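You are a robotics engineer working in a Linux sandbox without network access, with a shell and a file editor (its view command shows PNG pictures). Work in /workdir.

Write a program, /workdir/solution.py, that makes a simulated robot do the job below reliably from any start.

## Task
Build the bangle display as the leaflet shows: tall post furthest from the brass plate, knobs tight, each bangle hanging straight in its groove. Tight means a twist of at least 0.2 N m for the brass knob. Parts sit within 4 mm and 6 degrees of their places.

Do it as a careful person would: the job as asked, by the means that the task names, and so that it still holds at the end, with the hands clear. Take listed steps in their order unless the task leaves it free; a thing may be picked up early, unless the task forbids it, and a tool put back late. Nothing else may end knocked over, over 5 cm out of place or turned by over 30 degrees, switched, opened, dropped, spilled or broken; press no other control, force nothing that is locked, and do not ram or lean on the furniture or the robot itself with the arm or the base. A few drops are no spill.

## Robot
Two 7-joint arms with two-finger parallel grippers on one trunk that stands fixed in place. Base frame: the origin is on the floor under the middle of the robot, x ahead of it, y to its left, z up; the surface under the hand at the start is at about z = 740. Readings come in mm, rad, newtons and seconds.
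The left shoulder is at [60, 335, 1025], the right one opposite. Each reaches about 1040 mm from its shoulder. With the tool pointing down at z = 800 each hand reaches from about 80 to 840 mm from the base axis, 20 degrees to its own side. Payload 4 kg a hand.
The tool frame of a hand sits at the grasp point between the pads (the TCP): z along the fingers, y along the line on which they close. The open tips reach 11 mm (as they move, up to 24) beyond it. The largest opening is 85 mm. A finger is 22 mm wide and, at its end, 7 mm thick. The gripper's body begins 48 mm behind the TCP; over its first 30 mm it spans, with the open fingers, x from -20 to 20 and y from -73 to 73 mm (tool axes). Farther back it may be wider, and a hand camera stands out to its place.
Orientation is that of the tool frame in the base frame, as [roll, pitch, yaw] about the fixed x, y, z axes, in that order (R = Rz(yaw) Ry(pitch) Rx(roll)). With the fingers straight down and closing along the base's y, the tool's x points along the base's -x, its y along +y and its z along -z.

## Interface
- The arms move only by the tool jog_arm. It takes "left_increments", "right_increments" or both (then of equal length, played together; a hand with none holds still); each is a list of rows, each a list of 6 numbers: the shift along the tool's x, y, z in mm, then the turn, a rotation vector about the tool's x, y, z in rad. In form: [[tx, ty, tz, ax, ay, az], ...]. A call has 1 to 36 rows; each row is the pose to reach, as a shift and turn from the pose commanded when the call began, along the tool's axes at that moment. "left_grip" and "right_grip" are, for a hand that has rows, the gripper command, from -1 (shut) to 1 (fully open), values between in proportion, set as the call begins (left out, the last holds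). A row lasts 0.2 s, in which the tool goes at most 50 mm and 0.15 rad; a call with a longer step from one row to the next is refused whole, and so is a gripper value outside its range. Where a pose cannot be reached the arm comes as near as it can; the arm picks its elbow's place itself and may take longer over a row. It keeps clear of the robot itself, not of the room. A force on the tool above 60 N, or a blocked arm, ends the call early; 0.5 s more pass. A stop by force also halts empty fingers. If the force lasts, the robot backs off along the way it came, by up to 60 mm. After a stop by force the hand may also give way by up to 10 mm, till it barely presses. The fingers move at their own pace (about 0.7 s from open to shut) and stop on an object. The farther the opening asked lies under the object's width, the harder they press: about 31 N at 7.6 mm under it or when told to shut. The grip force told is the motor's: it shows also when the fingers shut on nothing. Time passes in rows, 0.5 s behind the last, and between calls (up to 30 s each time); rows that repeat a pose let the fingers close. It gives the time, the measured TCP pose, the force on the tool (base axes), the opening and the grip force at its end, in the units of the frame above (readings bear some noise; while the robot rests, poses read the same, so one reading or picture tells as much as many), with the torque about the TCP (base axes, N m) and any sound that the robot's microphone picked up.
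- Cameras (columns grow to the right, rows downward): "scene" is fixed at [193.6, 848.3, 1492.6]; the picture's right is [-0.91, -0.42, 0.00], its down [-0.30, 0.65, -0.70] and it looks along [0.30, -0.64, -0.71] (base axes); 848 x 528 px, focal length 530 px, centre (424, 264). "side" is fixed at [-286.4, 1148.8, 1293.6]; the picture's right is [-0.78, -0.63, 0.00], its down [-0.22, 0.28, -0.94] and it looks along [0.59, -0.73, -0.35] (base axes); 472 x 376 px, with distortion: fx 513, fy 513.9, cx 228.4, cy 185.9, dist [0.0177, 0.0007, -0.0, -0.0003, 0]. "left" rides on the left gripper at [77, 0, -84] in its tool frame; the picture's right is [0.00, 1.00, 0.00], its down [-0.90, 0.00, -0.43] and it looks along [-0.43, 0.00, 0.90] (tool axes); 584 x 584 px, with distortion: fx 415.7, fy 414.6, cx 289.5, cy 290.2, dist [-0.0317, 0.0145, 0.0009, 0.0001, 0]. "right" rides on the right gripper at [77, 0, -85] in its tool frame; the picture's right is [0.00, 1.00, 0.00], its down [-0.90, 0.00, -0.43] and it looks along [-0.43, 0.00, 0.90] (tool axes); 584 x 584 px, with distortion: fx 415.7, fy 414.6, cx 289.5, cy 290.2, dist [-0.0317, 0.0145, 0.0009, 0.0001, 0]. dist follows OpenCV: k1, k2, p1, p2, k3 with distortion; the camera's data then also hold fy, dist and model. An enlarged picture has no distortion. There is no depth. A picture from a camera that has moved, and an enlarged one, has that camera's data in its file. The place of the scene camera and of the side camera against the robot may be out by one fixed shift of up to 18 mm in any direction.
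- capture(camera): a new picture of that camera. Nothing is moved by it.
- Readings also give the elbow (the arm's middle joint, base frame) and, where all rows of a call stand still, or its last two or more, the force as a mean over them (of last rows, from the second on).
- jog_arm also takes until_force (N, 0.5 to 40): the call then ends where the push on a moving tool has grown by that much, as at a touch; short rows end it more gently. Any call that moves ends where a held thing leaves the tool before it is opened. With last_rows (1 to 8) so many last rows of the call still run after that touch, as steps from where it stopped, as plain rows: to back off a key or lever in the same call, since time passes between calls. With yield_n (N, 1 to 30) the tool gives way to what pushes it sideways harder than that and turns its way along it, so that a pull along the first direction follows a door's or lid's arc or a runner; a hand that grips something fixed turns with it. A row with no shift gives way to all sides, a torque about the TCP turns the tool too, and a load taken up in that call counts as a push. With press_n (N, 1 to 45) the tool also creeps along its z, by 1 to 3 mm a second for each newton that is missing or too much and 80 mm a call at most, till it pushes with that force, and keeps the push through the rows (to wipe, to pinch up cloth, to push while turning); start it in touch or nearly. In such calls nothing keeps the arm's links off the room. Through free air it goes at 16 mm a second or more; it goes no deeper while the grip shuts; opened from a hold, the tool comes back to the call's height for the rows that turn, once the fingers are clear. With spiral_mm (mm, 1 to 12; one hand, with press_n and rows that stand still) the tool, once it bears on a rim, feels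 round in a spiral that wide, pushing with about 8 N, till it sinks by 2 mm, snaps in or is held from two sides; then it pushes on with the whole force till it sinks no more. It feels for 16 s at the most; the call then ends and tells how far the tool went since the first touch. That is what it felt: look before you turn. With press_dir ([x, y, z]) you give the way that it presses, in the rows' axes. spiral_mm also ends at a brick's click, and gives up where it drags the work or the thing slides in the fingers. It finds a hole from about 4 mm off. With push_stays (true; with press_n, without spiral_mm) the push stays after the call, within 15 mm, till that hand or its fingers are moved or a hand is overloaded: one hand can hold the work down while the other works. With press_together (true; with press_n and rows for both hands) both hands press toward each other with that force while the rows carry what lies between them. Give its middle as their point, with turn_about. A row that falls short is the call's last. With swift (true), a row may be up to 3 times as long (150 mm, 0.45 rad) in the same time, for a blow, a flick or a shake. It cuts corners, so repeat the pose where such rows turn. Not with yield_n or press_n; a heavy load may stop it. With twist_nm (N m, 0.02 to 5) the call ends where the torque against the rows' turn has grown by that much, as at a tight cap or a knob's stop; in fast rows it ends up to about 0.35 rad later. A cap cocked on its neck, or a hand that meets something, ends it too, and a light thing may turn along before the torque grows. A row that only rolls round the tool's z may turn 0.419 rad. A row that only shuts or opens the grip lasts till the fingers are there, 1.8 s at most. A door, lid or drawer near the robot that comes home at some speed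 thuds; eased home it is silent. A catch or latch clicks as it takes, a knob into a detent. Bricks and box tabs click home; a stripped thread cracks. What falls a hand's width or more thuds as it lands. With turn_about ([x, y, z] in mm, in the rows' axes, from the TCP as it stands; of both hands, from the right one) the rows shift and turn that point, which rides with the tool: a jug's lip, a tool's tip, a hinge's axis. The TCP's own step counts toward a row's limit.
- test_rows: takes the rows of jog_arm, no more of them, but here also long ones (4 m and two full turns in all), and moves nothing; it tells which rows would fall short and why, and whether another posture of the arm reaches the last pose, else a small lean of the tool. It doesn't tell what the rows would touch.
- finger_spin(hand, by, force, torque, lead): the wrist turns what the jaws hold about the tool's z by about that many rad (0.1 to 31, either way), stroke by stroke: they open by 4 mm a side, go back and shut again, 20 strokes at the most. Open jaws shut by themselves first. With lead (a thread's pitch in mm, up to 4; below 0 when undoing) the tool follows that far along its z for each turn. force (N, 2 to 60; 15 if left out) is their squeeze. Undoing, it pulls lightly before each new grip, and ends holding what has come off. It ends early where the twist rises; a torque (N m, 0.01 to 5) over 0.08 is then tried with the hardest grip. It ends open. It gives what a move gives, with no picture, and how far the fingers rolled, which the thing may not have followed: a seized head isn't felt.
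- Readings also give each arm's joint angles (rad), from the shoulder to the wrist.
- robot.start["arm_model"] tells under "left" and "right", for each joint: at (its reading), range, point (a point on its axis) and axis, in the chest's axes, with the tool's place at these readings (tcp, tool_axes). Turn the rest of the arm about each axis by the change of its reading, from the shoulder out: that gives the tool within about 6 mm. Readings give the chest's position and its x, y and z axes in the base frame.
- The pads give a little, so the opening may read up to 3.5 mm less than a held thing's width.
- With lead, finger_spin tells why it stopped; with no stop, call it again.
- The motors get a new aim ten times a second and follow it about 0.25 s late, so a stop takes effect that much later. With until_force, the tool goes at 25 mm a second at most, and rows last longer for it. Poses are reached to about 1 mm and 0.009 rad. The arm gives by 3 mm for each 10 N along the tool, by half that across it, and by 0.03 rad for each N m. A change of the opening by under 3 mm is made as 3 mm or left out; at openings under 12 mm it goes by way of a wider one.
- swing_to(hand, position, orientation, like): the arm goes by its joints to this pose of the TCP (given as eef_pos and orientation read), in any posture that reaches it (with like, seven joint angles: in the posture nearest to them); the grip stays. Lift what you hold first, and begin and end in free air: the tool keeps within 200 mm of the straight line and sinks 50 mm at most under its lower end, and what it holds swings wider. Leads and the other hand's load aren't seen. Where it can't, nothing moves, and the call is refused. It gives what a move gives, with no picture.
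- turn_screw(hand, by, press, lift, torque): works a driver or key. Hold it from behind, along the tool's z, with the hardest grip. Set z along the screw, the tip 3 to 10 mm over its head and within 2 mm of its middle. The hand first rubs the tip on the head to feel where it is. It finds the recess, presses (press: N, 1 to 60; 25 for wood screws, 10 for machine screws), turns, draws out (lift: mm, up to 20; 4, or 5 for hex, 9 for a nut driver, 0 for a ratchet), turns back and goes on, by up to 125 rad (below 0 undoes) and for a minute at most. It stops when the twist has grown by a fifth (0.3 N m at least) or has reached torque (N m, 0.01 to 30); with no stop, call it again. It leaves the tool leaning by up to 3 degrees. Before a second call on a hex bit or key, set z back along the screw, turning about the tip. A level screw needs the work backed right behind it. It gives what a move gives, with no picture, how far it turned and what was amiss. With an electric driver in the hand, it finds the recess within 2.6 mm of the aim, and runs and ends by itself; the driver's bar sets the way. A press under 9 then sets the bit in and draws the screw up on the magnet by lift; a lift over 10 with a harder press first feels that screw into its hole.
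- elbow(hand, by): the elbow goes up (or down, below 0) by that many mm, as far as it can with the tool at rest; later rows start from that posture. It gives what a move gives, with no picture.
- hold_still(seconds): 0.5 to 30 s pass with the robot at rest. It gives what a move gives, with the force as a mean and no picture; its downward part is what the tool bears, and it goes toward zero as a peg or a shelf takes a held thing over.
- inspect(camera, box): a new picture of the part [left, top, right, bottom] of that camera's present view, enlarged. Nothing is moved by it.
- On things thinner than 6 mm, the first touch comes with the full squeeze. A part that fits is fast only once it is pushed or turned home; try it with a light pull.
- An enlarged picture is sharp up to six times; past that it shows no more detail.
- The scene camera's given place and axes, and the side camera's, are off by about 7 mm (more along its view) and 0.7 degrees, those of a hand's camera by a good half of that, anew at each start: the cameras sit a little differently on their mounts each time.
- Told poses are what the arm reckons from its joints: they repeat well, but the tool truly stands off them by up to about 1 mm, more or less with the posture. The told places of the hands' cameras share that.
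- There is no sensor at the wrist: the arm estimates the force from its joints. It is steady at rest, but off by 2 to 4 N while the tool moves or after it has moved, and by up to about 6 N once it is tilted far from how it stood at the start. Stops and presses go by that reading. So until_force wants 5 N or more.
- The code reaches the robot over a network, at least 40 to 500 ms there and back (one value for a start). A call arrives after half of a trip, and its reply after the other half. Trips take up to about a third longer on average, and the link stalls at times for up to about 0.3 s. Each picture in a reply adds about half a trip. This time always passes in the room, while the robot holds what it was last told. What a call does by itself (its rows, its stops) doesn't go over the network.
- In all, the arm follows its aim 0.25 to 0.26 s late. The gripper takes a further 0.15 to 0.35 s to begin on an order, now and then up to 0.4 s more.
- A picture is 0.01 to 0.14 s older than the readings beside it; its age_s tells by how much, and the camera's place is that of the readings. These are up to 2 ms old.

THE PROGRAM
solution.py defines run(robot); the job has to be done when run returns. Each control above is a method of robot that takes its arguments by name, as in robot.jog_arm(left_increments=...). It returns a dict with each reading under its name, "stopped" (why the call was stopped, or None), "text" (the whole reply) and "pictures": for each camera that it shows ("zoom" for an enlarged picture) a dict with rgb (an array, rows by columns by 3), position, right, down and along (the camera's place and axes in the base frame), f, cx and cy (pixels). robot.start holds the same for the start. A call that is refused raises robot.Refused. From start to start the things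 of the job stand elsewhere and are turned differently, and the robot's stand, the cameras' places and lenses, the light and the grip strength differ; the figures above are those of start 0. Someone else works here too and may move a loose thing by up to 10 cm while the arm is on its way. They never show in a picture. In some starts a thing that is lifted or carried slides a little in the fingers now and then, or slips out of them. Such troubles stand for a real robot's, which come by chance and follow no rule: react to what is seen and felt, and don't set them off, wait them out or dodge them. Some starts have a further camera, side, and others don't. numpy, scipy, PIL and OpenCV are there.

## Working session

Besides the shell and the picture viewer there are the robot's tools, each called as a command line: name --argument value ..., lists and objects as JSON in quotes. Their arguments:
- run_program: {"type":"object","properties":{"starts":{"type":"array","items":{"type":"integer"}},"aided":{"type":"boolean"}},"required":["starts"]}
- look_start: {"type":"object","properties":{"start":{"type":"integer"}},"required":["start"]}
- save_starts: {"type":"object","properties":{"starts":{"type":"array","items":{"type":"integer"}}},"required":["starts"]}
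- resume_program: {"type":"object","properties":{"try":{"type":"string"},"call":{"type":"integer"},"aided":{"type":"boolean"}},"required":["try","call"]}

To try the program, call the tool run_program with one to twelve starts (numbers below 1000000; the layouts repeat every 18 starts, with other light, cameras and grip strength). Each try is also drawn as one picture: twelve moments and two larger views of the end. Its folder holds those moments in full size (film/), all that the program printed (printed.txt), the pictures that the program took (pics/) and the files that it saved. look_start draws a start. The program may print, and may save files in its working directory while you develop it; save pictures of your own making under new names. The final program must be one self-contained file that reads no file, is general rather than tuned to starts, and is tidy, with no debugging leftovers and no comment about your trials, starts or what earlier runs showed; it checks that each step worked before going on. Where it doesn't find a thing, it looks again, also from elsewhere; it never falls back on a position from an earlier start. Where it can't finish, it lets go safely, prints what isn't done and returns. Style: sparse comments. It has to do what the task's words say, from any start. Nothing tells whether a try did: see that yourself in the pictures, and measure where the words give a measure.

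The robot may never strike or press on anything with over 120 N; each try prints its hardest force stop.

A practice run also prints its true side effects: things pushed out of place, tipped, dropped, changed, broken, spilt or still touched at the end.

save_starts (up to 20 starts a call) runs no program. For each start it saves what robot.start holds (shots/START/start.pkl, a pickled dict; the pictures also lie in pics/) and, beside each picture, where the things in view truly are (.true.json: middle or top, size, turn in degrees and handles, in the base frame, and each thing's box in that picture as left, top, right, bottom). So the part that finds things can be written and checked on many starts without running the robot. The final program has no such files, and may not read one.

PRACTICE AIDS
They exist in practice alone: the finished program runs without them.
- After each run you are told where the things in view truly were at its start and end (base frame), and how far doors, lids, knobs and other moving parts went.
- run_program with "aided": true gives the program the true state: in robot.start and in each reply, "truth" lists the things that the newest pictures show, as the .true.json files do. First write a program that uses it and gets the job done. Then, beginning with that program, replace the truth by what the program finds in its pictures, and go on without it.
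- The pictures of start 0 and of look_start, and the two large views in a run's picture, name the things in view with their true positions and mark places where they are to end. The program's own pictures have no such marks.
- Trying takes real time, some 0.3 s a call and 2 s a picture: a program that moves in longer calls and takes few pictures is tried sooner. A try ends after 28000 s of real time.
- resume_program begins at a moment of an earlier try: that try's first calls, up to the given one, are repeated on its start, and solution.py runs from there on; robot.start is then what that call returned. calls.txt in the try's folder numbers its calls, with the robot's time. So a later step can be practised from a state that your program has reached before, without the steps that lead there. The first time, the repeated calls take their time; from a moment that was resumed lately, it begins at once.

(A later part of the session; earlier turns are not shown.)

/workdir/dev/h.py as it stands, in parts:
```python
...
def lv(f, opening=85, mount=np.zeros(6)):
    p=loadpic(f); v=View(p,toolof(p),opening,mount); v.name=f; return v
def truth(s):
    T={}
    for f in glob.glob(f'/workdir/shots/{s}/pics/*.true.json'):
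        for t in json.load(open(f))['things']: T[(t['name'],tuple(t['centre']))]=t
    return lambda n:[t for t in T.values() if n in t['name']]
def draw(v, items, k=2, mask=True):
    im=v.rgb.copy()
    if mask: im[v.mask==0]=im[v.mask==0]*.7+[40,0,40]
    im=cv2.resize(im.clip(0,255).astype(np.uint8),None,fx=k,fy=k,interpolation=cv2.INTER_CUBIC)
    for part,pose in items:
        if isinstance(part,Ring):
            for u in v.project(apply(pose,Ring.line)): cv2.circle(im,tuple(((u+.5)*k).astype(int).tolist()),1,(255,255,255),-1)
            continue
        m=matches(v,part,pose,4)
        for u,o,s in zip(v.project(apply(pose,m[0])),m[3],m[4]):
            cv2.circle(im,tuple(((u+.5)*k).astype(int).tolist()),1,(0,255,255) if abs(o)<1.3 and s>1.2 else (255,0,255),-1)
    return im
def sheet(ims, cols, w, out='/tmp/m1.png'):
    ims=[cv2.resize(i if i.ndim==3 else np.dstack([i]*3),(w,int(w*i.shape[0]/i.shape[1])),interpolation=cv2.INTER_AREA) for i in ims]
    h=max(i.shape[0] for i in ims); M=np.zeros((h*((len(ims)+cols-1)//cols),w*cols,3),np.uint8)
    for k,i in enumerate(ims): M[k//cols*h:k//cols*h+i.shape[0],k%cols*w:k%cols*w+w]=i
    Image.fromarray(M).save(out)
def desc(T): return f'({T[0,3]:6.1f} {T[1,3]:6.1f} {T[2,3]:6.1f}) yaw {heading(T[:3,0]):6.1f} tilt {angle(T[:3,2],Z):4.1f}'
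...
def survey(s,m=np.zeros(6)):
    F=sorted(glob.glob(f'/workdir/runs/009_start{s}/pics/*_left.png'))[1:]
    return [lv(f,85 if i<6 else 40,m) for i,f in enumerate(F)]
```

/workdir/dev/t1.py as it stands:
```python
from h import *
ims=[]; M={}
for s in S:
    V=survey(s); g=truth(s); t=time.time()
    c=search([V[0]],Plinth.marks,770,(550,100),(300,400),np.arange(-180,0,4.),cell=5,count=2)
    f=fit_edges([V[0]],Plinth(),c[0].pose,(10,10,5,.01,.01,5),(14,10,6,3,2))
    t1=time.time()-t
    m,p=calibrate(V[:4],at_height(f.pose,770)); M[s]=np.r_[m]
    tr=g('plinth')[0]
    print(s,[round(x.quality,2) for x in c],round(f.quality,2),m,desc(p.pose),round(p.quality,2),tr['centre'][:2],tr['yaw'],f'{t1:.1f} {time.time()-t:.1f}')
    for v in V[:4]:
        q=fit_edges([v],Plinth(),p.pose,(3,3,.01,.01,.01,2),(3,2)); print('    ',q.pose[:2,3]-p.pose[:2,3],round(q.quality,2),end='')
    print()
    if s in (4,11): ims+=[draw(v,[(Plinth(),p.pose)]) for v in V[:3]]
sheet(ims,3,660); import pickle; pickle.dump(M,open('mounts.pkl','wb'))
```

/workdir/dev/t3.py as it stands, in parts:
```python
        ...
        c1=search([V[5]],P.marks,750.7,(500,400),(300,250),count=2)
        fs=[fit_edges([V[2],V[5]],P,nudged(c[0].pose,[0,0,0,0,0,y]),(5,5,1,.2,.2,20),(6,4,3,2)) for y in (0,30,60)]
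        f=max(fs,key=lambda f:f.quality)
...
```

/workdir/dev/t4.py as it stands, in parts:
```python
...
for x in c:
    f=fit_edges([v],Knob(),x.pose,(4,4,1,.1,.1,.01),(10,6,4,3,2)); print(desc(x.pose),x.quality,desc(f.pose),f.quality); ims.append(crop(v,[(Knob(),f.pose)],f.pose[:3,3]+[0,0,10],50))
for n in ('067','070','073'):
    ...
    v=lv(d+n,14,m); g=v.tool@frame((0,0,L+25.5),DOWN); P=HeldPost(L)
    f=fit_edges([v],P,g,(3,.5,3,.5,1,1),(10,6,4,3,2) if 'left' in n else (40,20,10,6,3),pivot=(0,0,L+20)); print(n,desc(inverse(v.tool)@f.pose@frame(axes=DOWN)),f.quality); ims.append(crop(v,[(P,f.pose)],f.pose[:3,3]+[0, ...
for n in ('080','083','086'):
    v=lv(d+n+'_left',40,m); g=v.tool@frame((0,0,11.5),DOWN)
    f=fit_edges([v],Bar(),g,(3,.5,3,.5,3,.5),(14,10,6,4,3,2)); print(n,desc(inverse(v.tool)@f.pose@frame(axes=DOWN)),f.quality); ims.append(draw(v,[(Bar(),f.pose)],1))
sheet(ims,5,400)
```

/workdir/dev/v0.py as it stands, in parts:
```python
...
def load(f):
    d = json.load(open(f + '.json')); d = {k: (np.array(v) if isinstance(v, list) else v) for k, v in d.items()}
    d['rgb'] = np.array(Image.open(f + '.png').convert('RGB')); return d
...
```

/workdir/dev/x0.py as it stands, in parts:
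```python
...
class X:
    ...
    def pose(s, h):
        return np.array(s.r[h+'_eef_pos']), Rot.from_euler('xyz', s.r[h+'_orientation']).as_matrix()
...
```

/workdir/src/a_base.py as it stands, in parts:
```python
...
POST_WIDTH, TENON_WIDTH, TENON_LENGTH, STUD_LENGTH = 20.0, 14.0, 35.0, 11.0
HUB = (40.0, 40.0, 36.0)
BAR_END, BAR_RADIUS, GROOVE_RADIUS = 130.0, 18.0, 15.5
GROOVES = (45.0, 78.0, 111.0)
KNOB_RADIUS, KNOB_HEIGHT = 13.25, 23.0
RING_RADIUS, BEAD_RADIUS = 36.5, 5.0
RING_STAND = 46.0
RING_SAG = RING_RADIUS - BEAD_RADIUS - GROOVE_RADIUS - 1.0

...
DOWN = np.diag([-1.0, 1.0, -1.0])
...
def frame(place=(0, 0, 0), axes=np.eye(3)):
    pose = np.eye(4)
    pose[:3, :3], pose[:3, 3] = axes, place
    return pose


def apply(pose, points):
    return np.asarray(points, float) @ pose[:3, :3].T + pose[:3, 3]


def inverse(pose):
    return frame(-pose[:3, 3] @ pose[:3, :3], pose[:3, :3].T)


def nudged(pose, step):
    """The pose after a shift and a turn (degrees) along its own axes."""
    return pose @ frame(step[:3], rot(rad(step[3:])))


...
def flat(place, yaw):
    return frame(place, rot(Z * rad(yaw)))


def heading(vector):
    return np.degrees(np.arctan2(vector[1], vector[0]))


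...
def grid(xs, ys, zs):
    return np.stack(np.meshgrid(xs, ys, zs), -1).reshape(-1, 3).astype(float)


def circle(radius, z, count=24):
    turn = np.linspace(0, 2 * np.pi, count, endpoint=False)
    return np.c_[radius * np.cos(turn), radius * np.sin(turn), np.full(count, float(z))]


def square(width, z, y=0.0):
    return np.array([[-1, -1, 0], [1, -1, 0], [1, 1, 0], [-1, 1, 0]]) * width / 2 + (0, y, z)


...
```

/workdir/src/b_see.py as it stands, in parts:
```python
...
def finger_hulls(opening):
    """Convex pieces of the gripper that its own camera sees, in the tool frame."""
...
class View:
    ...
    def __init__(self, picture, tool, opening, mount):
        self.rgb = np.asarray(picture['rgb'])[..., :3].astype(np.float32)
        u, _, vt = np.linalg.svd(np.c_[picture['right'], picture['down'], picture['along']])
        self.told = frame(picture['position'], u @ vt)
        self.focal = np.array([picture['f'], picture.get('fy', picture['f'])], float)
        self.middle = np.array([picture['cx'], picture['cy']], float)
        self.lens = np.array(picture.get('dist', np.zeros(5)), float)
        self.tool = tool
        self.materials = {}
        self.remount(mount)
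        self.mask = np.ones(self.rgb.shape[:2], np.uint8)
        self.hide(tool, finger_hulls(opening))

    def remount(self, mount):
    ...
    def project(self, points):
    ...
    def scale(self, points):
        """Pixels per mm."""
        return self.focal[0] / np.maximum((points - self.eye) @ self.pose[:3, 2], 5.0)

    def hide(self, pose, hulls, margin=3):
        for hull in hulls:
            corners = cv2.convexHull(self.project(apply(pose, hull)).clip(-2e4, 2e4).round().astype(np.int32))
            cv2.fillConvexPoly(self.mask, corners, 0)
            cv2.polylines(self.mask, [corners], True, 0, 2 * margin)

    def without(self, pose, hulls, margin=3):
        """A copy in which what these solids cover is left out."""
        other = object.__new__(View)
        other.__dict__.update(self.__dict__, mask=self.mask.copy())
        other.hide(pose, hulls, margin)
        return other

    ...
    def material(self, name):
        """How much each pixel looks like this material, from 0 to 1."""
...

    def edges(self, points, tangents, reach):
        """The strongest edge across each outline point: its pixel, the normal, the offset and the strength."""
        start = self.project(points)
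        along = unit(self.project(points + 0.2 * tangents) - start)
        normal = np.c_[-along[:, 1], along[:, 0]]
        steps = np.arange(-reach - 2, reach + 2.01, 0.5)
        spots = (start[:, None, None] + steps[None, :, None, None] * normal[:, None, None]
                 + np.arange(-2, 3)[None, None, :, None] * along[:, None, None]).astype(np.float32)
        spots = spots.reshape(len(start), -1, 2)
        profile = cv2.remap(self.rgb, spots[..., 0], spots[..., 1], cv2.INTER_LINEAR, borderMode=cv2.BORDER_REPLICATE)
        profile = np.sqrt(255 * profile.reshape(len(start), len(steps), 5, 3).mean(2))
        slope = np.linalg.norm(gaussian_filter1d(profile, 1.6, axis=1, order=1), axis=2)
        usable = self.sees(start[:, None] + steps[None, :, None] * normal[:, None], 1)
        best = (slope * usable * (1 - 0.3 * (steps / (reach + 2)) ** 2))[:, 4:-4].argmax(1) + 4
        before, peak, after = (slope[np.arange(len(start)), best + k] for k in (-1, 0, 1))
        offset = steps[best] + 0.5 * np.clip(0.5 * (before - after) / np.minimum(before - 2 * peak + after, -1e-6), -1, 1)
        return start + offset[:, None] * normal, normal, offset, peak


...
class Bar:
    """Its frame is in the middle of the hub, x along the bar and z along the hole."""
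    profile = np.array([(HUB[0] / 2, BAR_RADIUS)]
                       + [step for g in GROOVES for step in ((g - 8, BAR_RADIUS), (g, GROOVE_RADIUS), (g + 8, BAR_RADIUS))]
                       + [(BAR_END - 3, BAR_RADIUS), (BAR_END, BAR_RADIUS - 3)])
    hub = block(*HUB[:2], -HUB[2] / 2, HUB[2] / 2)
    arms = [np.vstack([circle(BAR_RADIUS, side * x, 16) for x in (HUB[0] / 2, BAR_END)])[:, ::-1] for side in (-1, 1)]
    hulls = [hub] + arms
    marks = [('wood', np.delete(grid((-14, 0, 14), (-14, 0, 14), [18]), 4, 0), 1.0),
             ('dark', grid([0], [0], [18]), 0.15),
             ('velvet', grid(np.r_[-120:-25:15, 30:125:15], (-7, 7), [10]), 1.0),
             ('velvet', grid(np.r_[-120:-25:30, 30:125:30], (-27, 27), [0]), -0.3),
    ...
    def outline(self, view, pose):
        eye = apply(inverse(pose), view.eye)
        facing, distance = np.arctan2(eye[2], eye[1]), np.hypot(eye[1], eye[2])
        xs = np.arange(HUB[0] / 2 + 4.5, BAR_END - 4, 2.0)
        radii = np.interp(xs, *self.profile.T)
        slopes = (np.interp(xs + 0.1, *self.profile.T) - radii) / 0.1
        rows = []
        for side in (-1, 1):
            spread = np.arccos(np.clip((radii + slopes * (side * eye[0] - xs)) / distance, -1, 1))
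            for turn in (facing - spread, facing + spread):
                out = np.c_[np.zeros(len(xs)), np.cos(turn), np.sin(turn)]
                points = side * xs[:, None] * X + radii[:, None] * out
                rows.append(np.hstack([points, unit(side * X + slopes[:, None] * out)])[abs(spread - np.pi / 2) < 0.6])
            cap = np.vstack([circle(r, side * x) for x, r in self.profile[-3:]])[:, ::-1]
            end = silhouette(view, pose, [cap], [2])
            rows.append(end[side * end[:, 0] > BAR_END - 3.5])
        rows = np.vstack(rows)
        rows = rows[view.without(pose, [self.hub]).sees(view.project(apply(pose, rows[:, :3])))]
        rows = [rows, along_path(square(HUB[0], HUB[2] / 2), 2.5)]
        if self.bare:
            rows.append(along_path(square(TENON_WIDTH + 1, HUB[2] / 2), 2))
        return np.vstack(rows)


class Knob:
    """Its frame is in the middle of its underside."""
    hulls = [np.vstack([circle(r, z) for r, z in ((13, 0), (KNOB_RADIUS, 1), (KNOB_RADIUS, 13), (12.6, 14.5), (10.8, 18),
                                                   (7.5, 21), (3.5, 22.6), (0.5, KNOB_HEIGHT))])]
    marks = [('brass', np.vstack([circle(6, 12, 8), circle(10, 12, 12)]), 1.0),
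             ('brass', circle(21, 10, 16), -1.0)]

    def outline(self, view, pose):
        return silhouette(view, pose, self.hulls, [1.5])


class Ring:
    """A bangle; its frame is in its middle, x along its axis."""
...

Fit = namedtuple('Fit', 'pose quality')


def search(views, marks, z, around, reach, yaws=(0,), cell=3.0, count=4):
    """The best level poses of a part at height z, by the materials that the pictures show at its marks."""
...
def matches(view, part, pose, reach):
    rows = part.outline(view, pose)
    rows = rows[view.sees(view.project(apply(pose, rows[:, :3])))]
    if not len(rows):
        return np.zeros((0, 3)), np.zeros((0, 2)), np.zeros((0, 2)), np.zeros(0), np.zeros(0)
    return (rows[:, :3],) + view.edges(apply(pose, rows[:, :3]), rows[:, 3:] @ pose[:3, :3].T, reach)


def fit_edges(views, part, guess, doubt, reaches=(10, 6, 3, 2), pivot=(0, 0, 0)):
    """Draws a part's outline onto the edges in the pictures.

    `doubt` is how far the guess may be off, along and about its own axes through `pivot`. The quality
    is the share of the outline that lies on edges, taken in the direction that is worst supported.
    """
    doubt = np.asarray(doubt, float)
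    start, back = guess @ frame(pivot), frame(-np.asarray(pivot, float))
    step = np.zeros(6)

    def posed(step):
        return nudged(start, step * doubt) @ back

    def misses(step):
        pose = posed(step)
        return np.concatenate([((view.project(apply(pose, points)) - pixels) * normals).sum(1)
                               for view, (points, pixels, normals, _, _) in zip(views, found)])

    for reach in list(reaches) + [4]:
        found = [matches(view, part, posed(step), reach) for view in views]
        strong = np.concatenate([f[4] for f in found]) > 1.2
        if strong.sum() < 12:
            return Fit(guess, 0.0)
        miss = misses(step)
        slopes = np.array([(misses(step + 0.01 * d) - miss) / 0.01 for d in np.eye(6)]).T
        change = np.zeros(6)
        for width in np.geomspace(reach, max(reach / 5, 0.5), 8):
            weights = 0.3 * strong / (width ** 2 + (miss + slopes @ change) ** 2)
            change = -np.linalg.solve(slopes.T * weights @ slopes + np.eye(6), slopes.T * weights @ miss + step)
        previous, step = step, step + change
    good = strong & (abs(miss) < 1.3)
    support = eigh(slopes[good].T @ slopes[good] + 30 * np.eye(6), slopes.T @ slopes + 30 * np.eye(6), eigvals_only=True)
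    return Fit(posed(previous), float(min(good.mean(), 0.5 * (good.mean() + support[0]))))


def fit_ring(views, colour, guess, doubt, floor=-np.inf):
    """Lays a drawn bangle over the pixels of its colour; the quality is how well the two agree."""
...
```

View /tmp/m1.png

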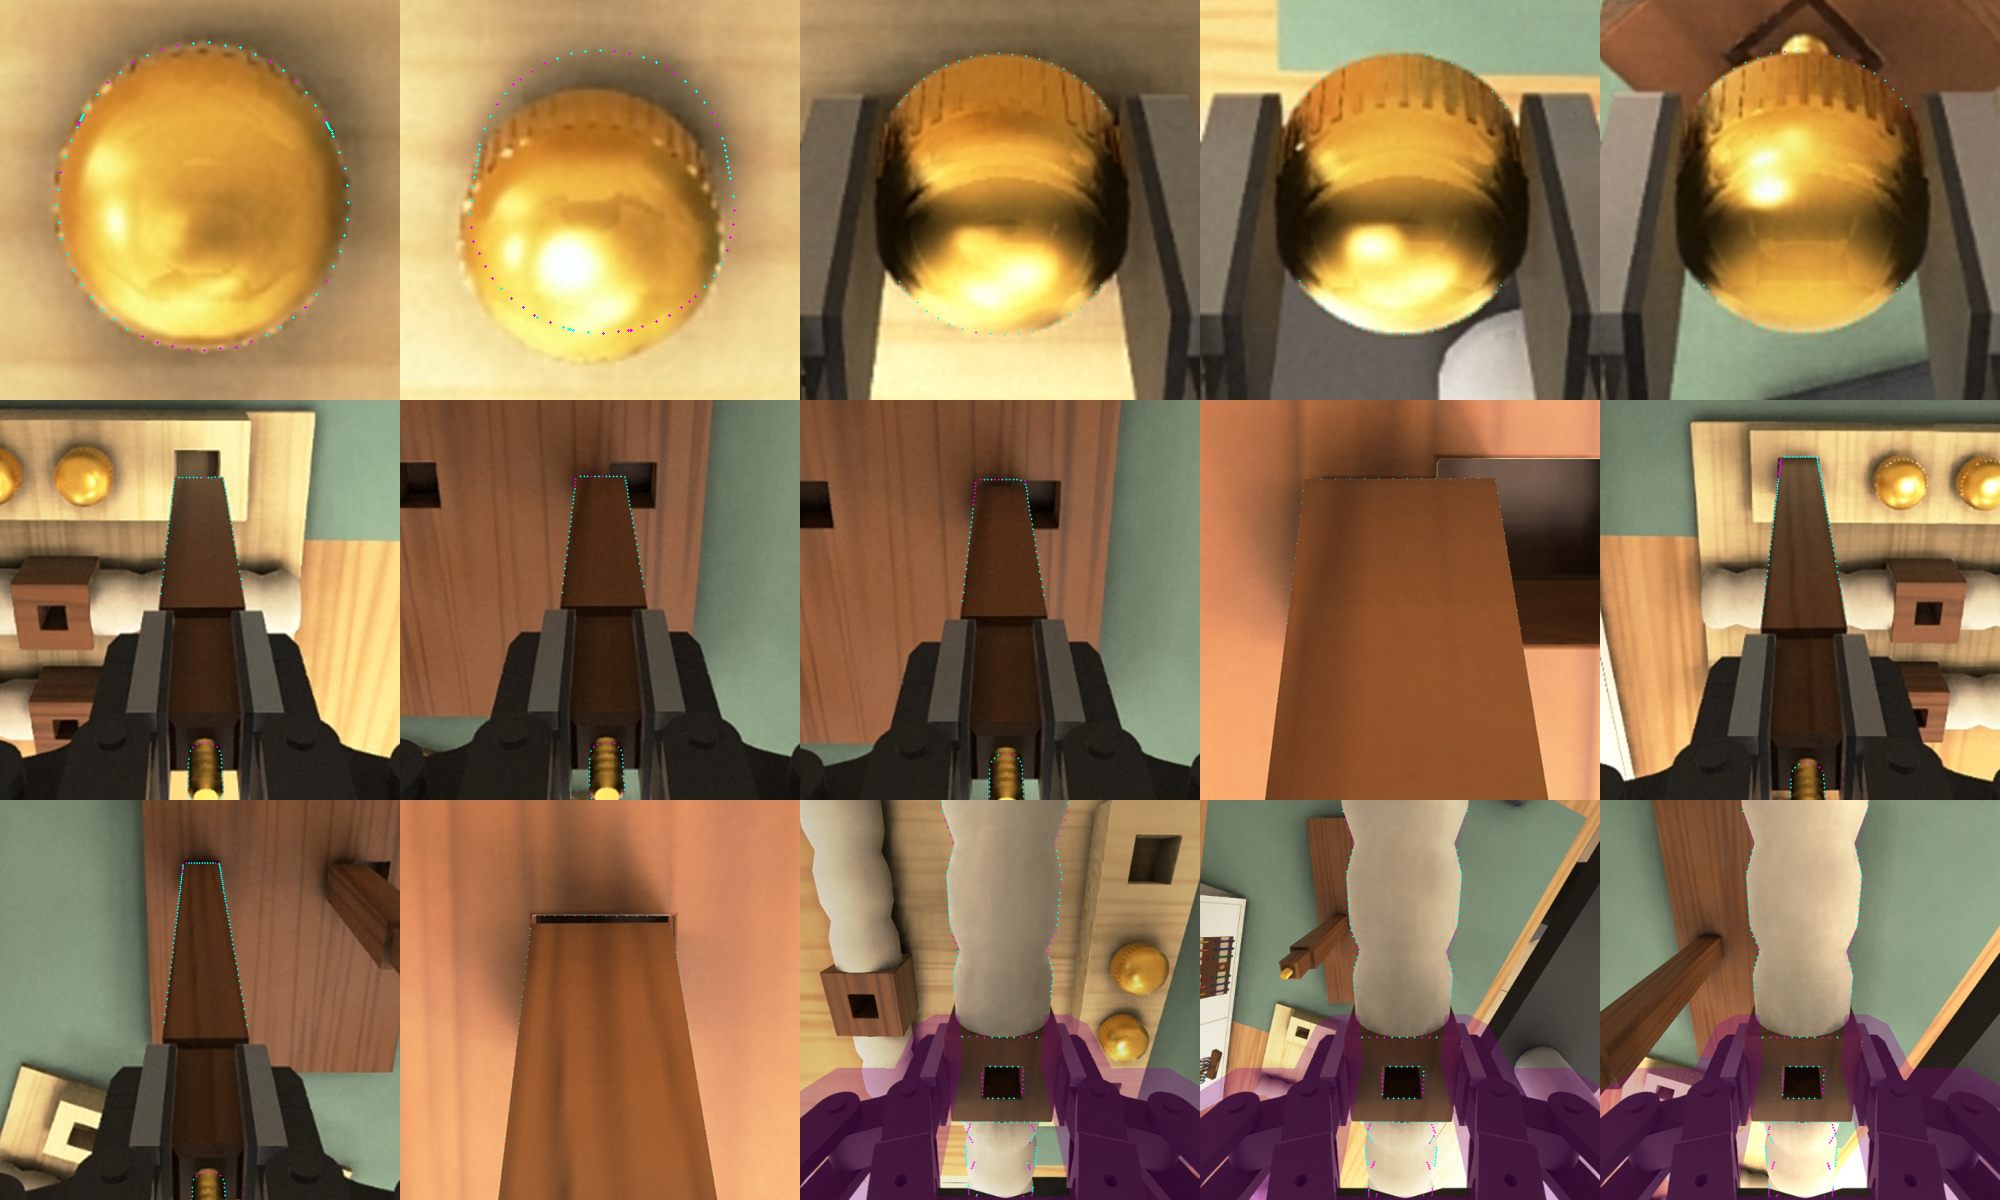

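```bash
cd /workdir/src; python3 - <<'E'
s=open('b_see.py').read()
s=s.replace("""        self.materials = {}
""","""        self.materials = {}
        smooth = cv2.GaussianBlur(self.rgb, (0, 0), 0.7)
        tint = (smooth[..., :2] - smooth[..., 1:]) / (smooth.sum(2, keepdims=True) + 90)
        self.layers = np.dstack([self.rgb.mean(2), 420 * tint]).astype(np.float32)
""")
a=s.index("        profile = cv2.remap(self.rgb"); b=s.index("        usable = ")
s=s[:a]+"""        profile = cv2.remap(self.layers, spots[..., 0], spots[..., 1], cv2.INTER_LINEAR, borderMode=cv2.BORDER_REPLICATE)
        profile = profile.reshape(len(start), len(steps), 5, 3).mean(2)
        slope = np.linalg.norm(gaussian_filter1d(profile, 1.6, axis=1, order=1), axis=2)
"""+s[b:]
s=s.replace("""    def edges(self""","""    def contrast(self, pixels, normals):
        \"\"\"How plainly an edge crosses these normals at these pixels, from 0 to 1.\"\"\"
        if 'slopes' not in self.materials:
            smooth = cv2.GaussianBlur(self.layers, (0, 0), 1.0)
            du, dv = (cv2.Sobel(smooth, -1, k, 1 - k, scale=0.125) for k in (1, 0))
            self.materials['slopes'] = np.dstack([(du * du).sum(2), 2 * (du * dv).sum(2), (dv * dv).sum(2)])
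        pixels = pixels.astype(np.float32)
        tensor = cv2.remap(self.materials['slopes'], pixels[..., 0], pixels[..., 1], cv2.INTER_LINEAR)
        u, v = normals.T.astype(np.float32)
        across = (tensor * np.c_[u * u, u * v, v * v]).sum(2)
        return np.maximum(2 * across - tensor[..., 0] - tensor[..., 2], 0) / (across + 40)

    def edges(self""")
s=s.replace("def fit_edges(views, part, guess, doubt, reaches=(10, 6, 3, 2), pivot=(0, 0, 0)):",'''def snap(views, part, posed):
    """The step that puts most of the outline on edges, tried over the three directions that move it most."""
    tracks = []
    for view in views:
        points, _, normals, _, _ = matches(view, part, posed(np.zeros(6)), 1)
        if len(points):
            every = 1 + len(points) // 150
            points, normals = points[::every], normals[::every]
            pixels = view.project(apply(posed(np.zeros(6)), points))
            moves = np.array([view.project(apply(posed(0.1 * d), points)) - pixels for d in np.eye(6)]) * 10
            tracks.append((view, pixels, normals, moves))
    if not tracks:
        return np.zeros(6)
    across = np.hstack([(moves * normals).sum(2) for _, _, normals, moves in tracks])
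    sizes, directions = np.linalg.eigh(across @ across.T / across.shape[1])
    counts = np.minimum(np.sqrt(np.maximum(sizes[3:], 0)) * 1.7, (5, 14, 22)).astype(int)
    steps = grid(*(np.arange(-n, n + 1) * 2 / max(n, 1) for n in counts)) @ directions[:, 3:].T
    score = sum(view.contrast(pixels + np.tensordot(steps, moves, 1), normals).sum(1) for view, pixels, normals, moves in tracks)
    return steps[(score * (1 - 0.012 * (steps ** 2).sum(1))).argmax()]


def fit_edges(views, part, guess, doubt, pivot=(0, 0, 0), reaches=(6, 4, 3, 2)):''')
s=s.replace("""    step = np.zeros(6)

    def posed(step):
        return nudged(start, step * doubt) @ back
""","""
    def posed(step):
        return nudged(start, step * doubt) @ back
""")
s=s.replace("    for reach in list(reaches) + [4]:\n        found = [matches(view, part, posed(step)","    step = snap(views, part, posed)\n    for reach in list(reaches) + [5]:\n        found = [matches(view, part, posed(step)")
s=s.replace("    good = strong & (abs(miss) < 1.3)\n","    scales = np.concatenate([view.scale(apply(guess, f[0])) for view, f in zip(views, found)])\n    good = strong & (abs(miss) < np.clip(0.6 * scales, 1.3, 2.5))\n")
s=s.replace("> 1.2","> FAINT").replace("Fit = namedtuple('Fit', 'pose quality')","Fit = namedtuple('Fit', 'pose quality')\nFAINT = 0.8")
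s=s.replace("""    hulls = [np.vstack([circle(r, z) for r, z in ((13, 0), (KNOB_RADIUS, 1), (KNOB_RADIUS, 13), (12.6, 14.5), (10.8, 18),
                                                   (7.5, 21), (3.5, 22.6), (0.5, KNOB_HEIGHT))])]""","""    hulls = [np.vstack([circle(KNOB_RADIUS, 0, 32)] + [circle(KNOB_RADIUS * np.cos(a), KNURL + (KNOB_HEIGHT - KNURL) * np.sin(a), 32)
                                                       for a in np.linspace(0, 1.5, 7)])]""")
open('b_see.py','w').write(s)
s=open('a_base.py').read().replace("KNOB_RADIUS, KNOB_HEIGHT = 13.25, 23.0","KNOB_RADIUS, KNURL, KNOB_HEIGHT = 13.0, 12.0, 22.0"); open('a_base.py','w').write(s)
E
cd ../dev; sed -i 's/>1.2/>FAINT/; s/abs(o)<1.3/abs(o)<1.6/' h.py; sed -i 's/,(14,10,6,3,2))/)/; s/,(3,2))/)/' t1.py; sed -i 's/,(6,4,3,2))/)/g' t3.py; sed -i "s/,(10,6,4,3,2) if 'left' in n else (40,20,10,6,3)//; s/,(14,10,6,4,3,2))/)/; s/,(10,6,4,3,2))/)/g" t4.py; python3 t1.py | grep -v '^   ' | cut -c1-100; python3 t4.py; cat > t5.py <<'E'
from h import *
m=np.load('m0.npy'); d='../runs/006_start0/pics/'
def shape(r,k,h): return [np.vstack([circle(r,0,32)]+[circle(r*np.cos(a),k+(h-k)*np.sin(a),32) for a in np.linspace(0,1.5,7)])]
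V=[lv(d+n+'_left',26,m) for n in ('067','070','099','102')]
for r in (12.5,12.75,13):
  for k in (10,12,14):
    for h in (20,22,24):
        K=Knob(); K.hulls=shape(r,k,h); o=[]
        for v in V[:2]:
            f=fit_edges([v],K,v.tool@frame((-.5,0,25.8),DOWN),(2,.5,2,.01,.01,.01)); mm=matches(v,K,f.pose,3)
            o+=[*(inverse(v.tool)@f.pose)[[0,2],3],np.mean(np.minimum(abs(mm[3]),1.5))]
        print(r,k,h,np.array(o))
E
python3 t5.py
```

```text
1 [1.09, 0.78] 1.0 [ 2.34 -2.11 -8.89 -0.1   0.27  0.11] ( 579.0  141.5  770.5) yaw  -81.6 tilt  0.0
3 [1.09, 0.75] 0.97 [-2.35 -0.24  7.4   0.34  0.22  0.15] ( 569.8  133.8  771.0) yaw  -96.9 tilt  0.
4 [1.09, 0.77] 0.81 [ 2.86  5.25 -0.33 -0.13  0.15 -0.29] ( 470.1  173.7  770.8) yaw  -82.9 tilt  0.
5 [1.09, 0.77] 0.98 [-0.92  0.22  4.3   0.18 -0.   -0.66] ( 477.5  147.5  770.6) yaw -100.6 tilt  0.
6 [1.07, 0.78] 0.9 [ 0.98 -1.97  5.13 -0.58  0.13  0.11] ( 618.1  161.2  770.1) yaw -105.9 tilt  0.0
7 [1.09, 0.75] 0.89 [-0.41  1.86  1.9   0.33  0.02  0.19] ( 491.5  144.3  770.9) yaw -107.0 tilt  0.
8 [1.09, 0.8] 0.89 [ 3.22  2.12 -4.11  0.11  0.15  0.21] ( 590.3  101.8  771.0) yaw  -95.3 tilt  0.0
11 [1.09, 0.78] 0.85 [4.5  0.15 0.34 0.03 0.44 0.28] ( 524.9  197.5  771.1) yaw  -82.8 tilt  0.0 0.8
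13 [1.09, 0.75] 0.76 [-2.14  0.37  1.87 -0.2   0.23  0.31] ( 468.4  144.7  770.8) yaw  -59.7 tilt  0
14 [1.08, 0.75] 0.79 [-1.23  2.32  1.26 -0.02 -0.07 -0.21] ( 499.4  174.7  770.7) yaw  -66.2 tilt  0
[-1.54  5.14  1.98  0.07  0.03 -0.05] ( 449.4  181.5  770.3) yaw  -67.8 tilt  0.1 0.8875
( 452.0  404.0  770.5) yaw    0.0 tilt  0.0 0.9377108216285706 ( 448.2  403.4  770.7) yaw   -0.0 tilt  0.0 0.6961556416948016
( 410.0  404.0  770.5) yaw    0.0 tilt  0.0 0.8239248394966125 ( 403.7  402.9  769.3) yaw    0.0 tilt  0.0 0.9316485402953535
067 (  -1.4    0.0   29.3) yaw   -0.0 tilt  2.3 0.8318675870848284
070 (  -1.5   -0.0   29.1) yaw   -0.0 tilt  1.0 0.9574667076917815
073 (  -1.3    0.0   28.7) yaw    0.0 tilt  0.2 0.815320865361711
014_left (  -2.1   -0.4  137.1) yaw   -0.3 tilt  0.6 0.9764415963138713
017_left (  -2.1   -0.3  136.8) yaw   -0.3 tilt  0.6 0.7977187153064713
026_left (  -2.3   -0.1  137.3) yaw   -0.1 tilt  0.8 0.7313107610629355
027_zoom (  -1.5    0.1  134.8) yaw   -0.4 tilt  0.1 0.9999999999999987
046_left (  -2.6   -1.1  226.8) yaw   -0.4 tilt  0.8 0.8440600617866236
057_left (  -0.7   -0.7  228.4) yaw   -0.2 tilt  0.2 0.718914163834727
058_zoom (  -0.1   -0.3  225.3) yaw   -0.4 tilt  0.3 0.8999055713325478
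080 (  -0.7   -0.0   14.0) yaw    0.1 tilt  0.1 0.6516549038914512
083 (  -0.7   -0.0   13.9) yaw    0.2 tilt  0.1 0.6683364470191921
086 (  -0.7    0.0   14.0) yaw    0.1 tilt  0.1 0.6440627198787834
12.5 10 20 [ 2.58 22.08  0.28  2.63 21.8   0.19]
12.5 10 22 [ 1.52 24.21  0.34  1.46 24.15  0.2 ]
12.5 10 24 [ 0.24 26.77  0.52  0.23 26.61  0.48]
12.5 12 20 [ 1.38 24.47  0.34  1.47 24.13  0.21]
12.5 12 22 [ 0.44 26.34  0.38  0.42 26.2   0.22]
12.5 12 24 [-0.55 28.41  0.5  -0.67 28.45  0.4 ]
12.5 14 20 [ 0.12 26.94  0.47  0.19 26.64  0.36]
12.5 14 22 [-0.66 28.61  0.48 -0.69 28.48  0.31]
12.5 14 24 [-1.31 30.17  0.66 -1.43 30.22  0.46]
12.75 10 20 [ 1.62 23.44  0.24  1.64 23.19  0.18]
12.75 10 22 [ 0.58 25.51  0.29  0.52 25.46  0.17]
12.75 10 24 [-0.65 27.99  0.48 -0.65 27.8   0.4 ]
12.75 12 20 [ 0.39 25.87  0.28  0.49 25.5   0.16]
12.75 12 22 [-0.45 27.59  0.33 -0.53 27.56  0.21]
12.75 12 24 [-1.4  29.63  0.49 -1.54 29.68  0.38]
12.75 14 20 [-0.74 28.14  0.48 -0.72 27.92  0.33]
12.75 14 22 [-1.53 29.87  0.47 -1.6  29.78  0.29]
12.75 14 24 [-1.95 31.17  0.67 -2.18 31.33  0.51]
13 10 20 [ 0.62 24.86  0.23  0.66 24.57  0.18]
13 10 22 [-0.4  26.89  0.25 -0.45 26.8   0.12]
13 10 24 [-1.52 29.2   0.46 -1.56 29.07  0.37]
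13 12 20 [-0.54 27.17  0.3  -0.48 26.86  0.18]
13 12 22 [-1.43 28.97  0.36 -1.46 28.85  0.22]
13 12 24 [-2.24 30.86  0.53 -2.43 30.96  0.32]
13 14 20 [-1.77 29.68  0.47 -1.65 29.21  0.35]
13 14 22 [-2.37 31.09  0.49 -2.51 31.09  0.3 ]
13 14 24 [-2.62 32.23  0.75 -2.85 32.38  0.59]
```

```bash
cd /workdir/dev; sed -i 's/13.0, 12.0, 22.0/13.0, 10.0, 21.5/' ../src/a_base.py; grep -n -E "77[5-9]\.|78[0-9]\." ../runs/005_start0/printed.txt | cut -c1-170 | head -5; cat > t6.py <<'E'
from h import *
import h
m=np.load('m0.npy'); d='../runs/005_start0/pics/'
V=[lv(d+n+'_left',40,m) for n in ('083','086')]
for R in (17.6,18):
  for G in (15,15.5,16):
    for w in (7,8,9):
        B=Bar(); B.profile=np.array([(20,R)]+[s for g in GROOVES for s in ((g-w,R),(g,G),(g+w,R))]+[(127,R),(130,R-3)]); o=[]
        for v in V:
            f=fit_edges([v],B,v.tool@frame((-.5,0,13),DOWN),(2,.5,2,.5,1,.5)); mm=matches(v,B,f.pose,4)
            o+=[*(inverse(v.tool)@f.pose)[[0,2],3],np.mean(np.minimum(abs(mm[3]),2))]
        print(R,G,w,np.array(o))
f=fit_edges([v],Bar(),v.tool@frame((-.5,0,13),DOWN),(2,.5,2,.5,1,.5))
sheet([draw(v,[(Bar(),f.pose)],3,False)[:,500:1250]],1,750)
E
python3 t6.py
```

```text
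51:go left [425.4 477.9 776. ] err [0.5 0.2 0. ] [ 0.    -0.    -0.002] None [-0.3, 0.634, 0.122, 2.03, -0.155, 0.487, 0.517] [2.0, -1.7, 0.1] 57.9
52:rel [0, 0, 0] {} dt 3.0 -> [426.2, 478.2, 776.4] [-3.14, 0.0, 0.019] F [2.1, -1.5, 0.1] T [0.12, 0.21, -0.06] o 40.0 30.9 None {}
65:go left [424.2 552.9 776. ] err [ 0.9 -0.5  0.4] [0.001 0.    0.   ] None [-0.459, 0.674, 0.133, 1.92, -0.155, 0.559, 0.677] [1.3, -1.1, -0.1] 58.2
66:rel [0, 0, 0] {} dt 3.1 -> [425.4, 553.1, 777.3] [-3.14, -0.002, 0.017] F [1.3, -1.2, -0.8] T [0.18, -0.05, -0.19] o 40.0 30.4 None {}
17.6 15 7 [ 0.05 13.18  1.15  0.37 12.79  1.15]
17.6 15 8 [-0.05 13.04  1.04  0.03 13.02  1.1 ]
17.6 15 9 [ 0.38 12.63  1.1   0.46 12.66  1.11]
17.6 15.5 7 [ 0.01 13.17  1.27  0.7  12.5   1.18]
17.6 15.5 8 [-0.15 13.15  1.16 -0.05 13.    1.24]
17.6 15.5 9 [ 0.32 12.61  1.2   0.39 12.51  1.23]
17.6 16 7 [ 0.24 12.91  1.33  1.05 12.05  1.19]
17.6 16 8 [-0.19 13.2   1.32  0.12 12.85  1.3 ]
17.6 16 9 [ 0.47 12.5   1.23  1.12 11.82  1.16]
18 15 7 [-0.33 13.52  0.91 -0.35 13.51  0.9 ]
18 15 8 [-0.3  13.54  0.82 -0.32 13.6   0.83]
18 15 9 [-0.18 13.27  0.65 -0.19 13.29  0.73]
18 15.5 7 [-0.73 13.97  1.09 -0.84 14.07  1.08]
18 15.5 8 [-0.7  13.94  1.   -0.72 13.97  1.  ]
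18 15.5 9 [-0.32 13.51  0.89 -0.34 13.51  0.88]
18 16 7 [-0.66 13.89  1.19 -0.84 14.04  1.18]
18 16 8 [-0.68 13.91  1.08 -0.75 13.93  1.1 ]
18 16 9 [-0.4  13.54  1.03 -0.37 13.46  1.  ]
```

View /tmp/m1.png

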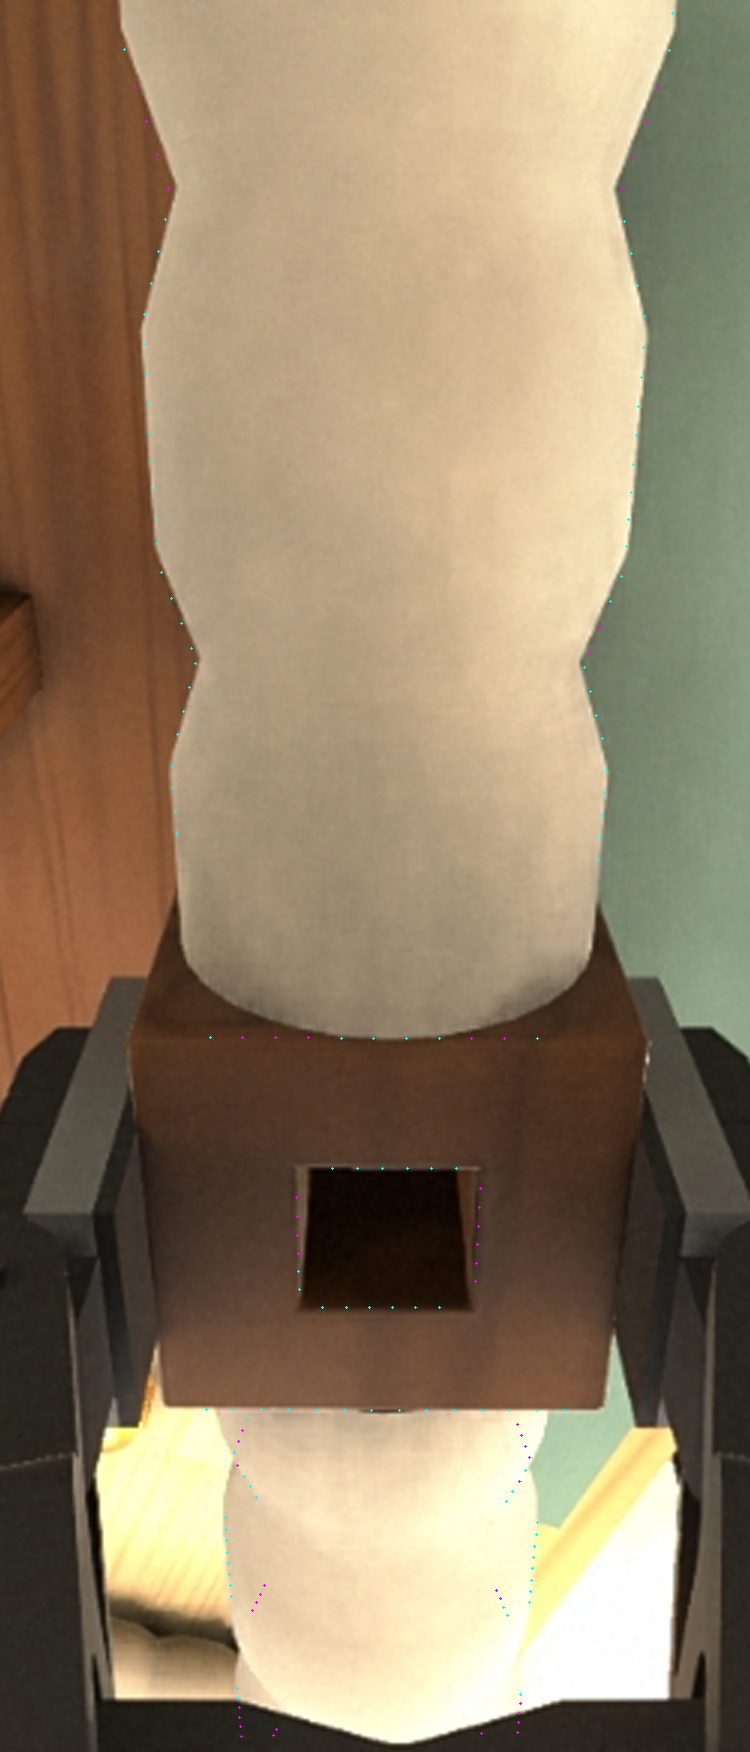

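```bash
cd /workdir/src; python3 - <<'E'
s=open('a_base.py').read()
s=s.replace("130.0, 18.0, 15.5","130.0, 18.0, 15.0").replace("RING_SAG = RING_RADIUS - BEAD_RADIUS - GROOVE_RADIUS - 1.0","RING_SAG = 15.5")
open('a_base.py','w').write(s)
s=open('b_see.py').read()
s=s.replace("(g - 8, BAR_RADIUS), (g, GROOVE_RADIUS), (g + 8, BAR_RADIUS)","(g - 9, BAR_RADIUS), (g, GROOVE_RADIUS), (g + 9, BAR_RADIUS)")
s=s.replace("[abs(spread - np.pi / 2) < 0.6])","[abs(side * eye[0] - xs) < 1.4 * distance])")
s=s.replace("square(TENON_WIDTH + 1, HUB[2] / 2)","square(TENON_WIDTH + 0.7, HUB[2] / 2)")
open('b_see.py','w').write(s)
E
cd ../dev; cat > t7.py <<'E'
from h import *
import pickle,sys; M=pickle.load(open('mounts.pkl','rb'))
ims=[]
for s in S:
    V=survey(s,M[s]); g=truth(s); t=time.time(); it=[]; E=[]; Q=[]
    for col in ('red','orange','yellow','green','blue','purple'):
        R=Ring(col); c=search([V[4]],R.marks,786.7,(500,-150),(250,250),np.arange(0,180,6.),count=3)
        Q.append([round(x.quality,2) for x in c])
        for x in c[:2]:
            f=fit_ring([V[4]],col,x.pose,(3,3,0,0,1.5,4),floor=775); tr=min(g(col),key=lambda t:np.linalg.norm(t['centre']-f.pose[:3,3]))
            e=f.pose[:3,3]-tr['centre']; it.append((R,f.pose))
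            if abs(e).max()<20: E.append([*e[:2],(heading(f.pose[:3,0])-tr['yaw']+90)%180-90,f.quality])
    E=np.array(E); print(s,len(E),'mean',E.mean(0),'sd',E.std(0),'minq',E[:,3].min().round(2),'2nd',min(q[1] for q in Q),'3rd',max(q[2] for q in Q),f'{time.time()-t:.1f}')
    if s in (1,): ims+=[draw(V[4],it,3)[400:1300,400:1300]]+[(V[4].material(n)*255).astype(np.uint8) for n in ('orange','yellow','purple')]
m=np.load('m0.npy'); d='../runs/007_start0/pics/'
for n,col in (('134','green'),('138','green'),('197','red'),('201','red')):
    v=lv(d+n+'_left',10,m); v.mask[:]=1; t=time.time()
    v.hide(v.tool,finger_hulls(13),0)
    g=v.tool@frame((0,0,53.5),np.c_[Y,X,-Z]); f=fit_ring([v],col,g,(1,5,5,0,1,1)); T=inverse(v.tool)@f.pose
    print(n,T[:3,3],T[:3,0],round(f.quality,2),f'{time.time()-t:.1f}'); ims.append(draw(v,[(Ring(col),f.pose)],2)[300:900,284:884])
pl=flat((449.44,181.41,770.3),-67.9)
for n,col,y,z,x in (('138','',-48,107,0),('201','',48,197,0),('146','green',-48,107,45),('208','red',48,197,-45)):
    v=lv(d+n+'_left',19 if col else 10,m); g=pl@frame((0,y,z)); B=Bar(False)
    if not col: v=v.without(v.tool@frame((0,0,53.5),np.c_[Y,X,-Z]),Ring.hulls)
    else: v2=v; v=v.without(g@frame((x,0,-15)),Ring.hulls)
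    f=fit_edges([v],B,g,(3,3,1,.1,1,2)); it=[(B,f.pose)]; print(n,'bar',desc(inverse(g)@f.pose),round(f.quality,2))
    if col:
        r=fit_ring([v2.without(f.pose,[],0)],col,f.pose@frame((x,0,-15.5)),(4,2,2,0,4,4)); T=inverse(f.pose)@r.pose; print('   ',T[:3,3],T[:3,0],round(r.quality,2)); it.append((Ring(col),r.pose))
    ims.append(draw(v,it,2))
sheet(ims,4,500)
E
python3 t7.py
```

```text
1 11 mean [-1.75 -0.25 -0.22  0.91] sd [1.46 0.93 1.21 0.05] minq 0.75 2nd 0.85 3rd 0.72 0.6
3 11 mean [ 0.01  0.63 -0.26  0.86] sd [1.42 1.18 1.43 0.08] minq 0.65 2nd 0.85 3rd 0.72 0.6
4 11 mean [-0.44  0.63  0.43  0.9 ] sd [1.34 0.99 1.05 0.03] minq 0.83 2nd 0.82 3rd 0.72 0.6
5 11 mean [-0.41 -0.94 -0.25  0.9 ] sd [1.43 1.24 1.35 0.04] minq 0.8 2nd 0.85 3rd 0.72 0.6
6 11 mean [-1.63  1.43 -0.05  0.9 ] sd [1.27 1.23 1.08 0.05] minq 0.8 2nd 0.84 3rd 0.72 0.5
7 11 mean [-0.67 -0.23 -0.14  0.89] sd [1.24 0.94 1.25 0.06] minq 0.74 2nd 0.79 3rd 0.71 0.6
8 11 mean [-1.74 -0.92  0.15  0.89] sd [1.18 1.18 1.41 0.06] minq 0.72 2nd 0.87 3rd 0.71 0.5
11 11 mean [-1.02 -0.36  0.45  0.89] sd [0.96 0.86 1.24 0.06] minq 0.73 2nd 0.84 3rd 0.72 0.6
13 11 mean [-0.47 -0.12  0.37  0.9 ] sd [1.19 1.04 1.24 0.04] minq 0.82 2nd 0.85 3rd 0.72 0.5
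14 11 mean [-2.09 -0.48 -0.18  0.89] sd [1.29 1.1  1.33 0.06] minq 0.73 2nd 0.83 3rd 0.74 0.6
134 [-0.85 -0.4  59.13] [-0.  1.  0.] 0.79 0.1
138 [-0.49 -0.13 58.81] [0. 1. 0.] 0.8 0.1
197 [-2.4  -0.34 58.97] [0.01 1.   0.01] 0.84 0.1
201 [-2.25 -0.23 59.6 ] [0.01 1.   0.01] 0.82 0.1
138 bar (  -0.5    0.5   -0.2) yaw   -0.9 tilt  0.1 0.94
201 bar (  -0.3    0.8    0.7) yaw   -1.7 tilt  0.4 0.97
146 bar (  -0.0    0.4   -0.7) yaw   -0.8 tilt  0.1 0.89
    [ 45.76  -0.66 -17.  ] [1.   0.01 0.02] 0.85
208 bar (  -0.1    0.8    0.6) yaw   -1.7 tilt  0.2 0.76
    [-44.83   0.19 -16.53] [1.   0.02 0.  ] 0.86
```

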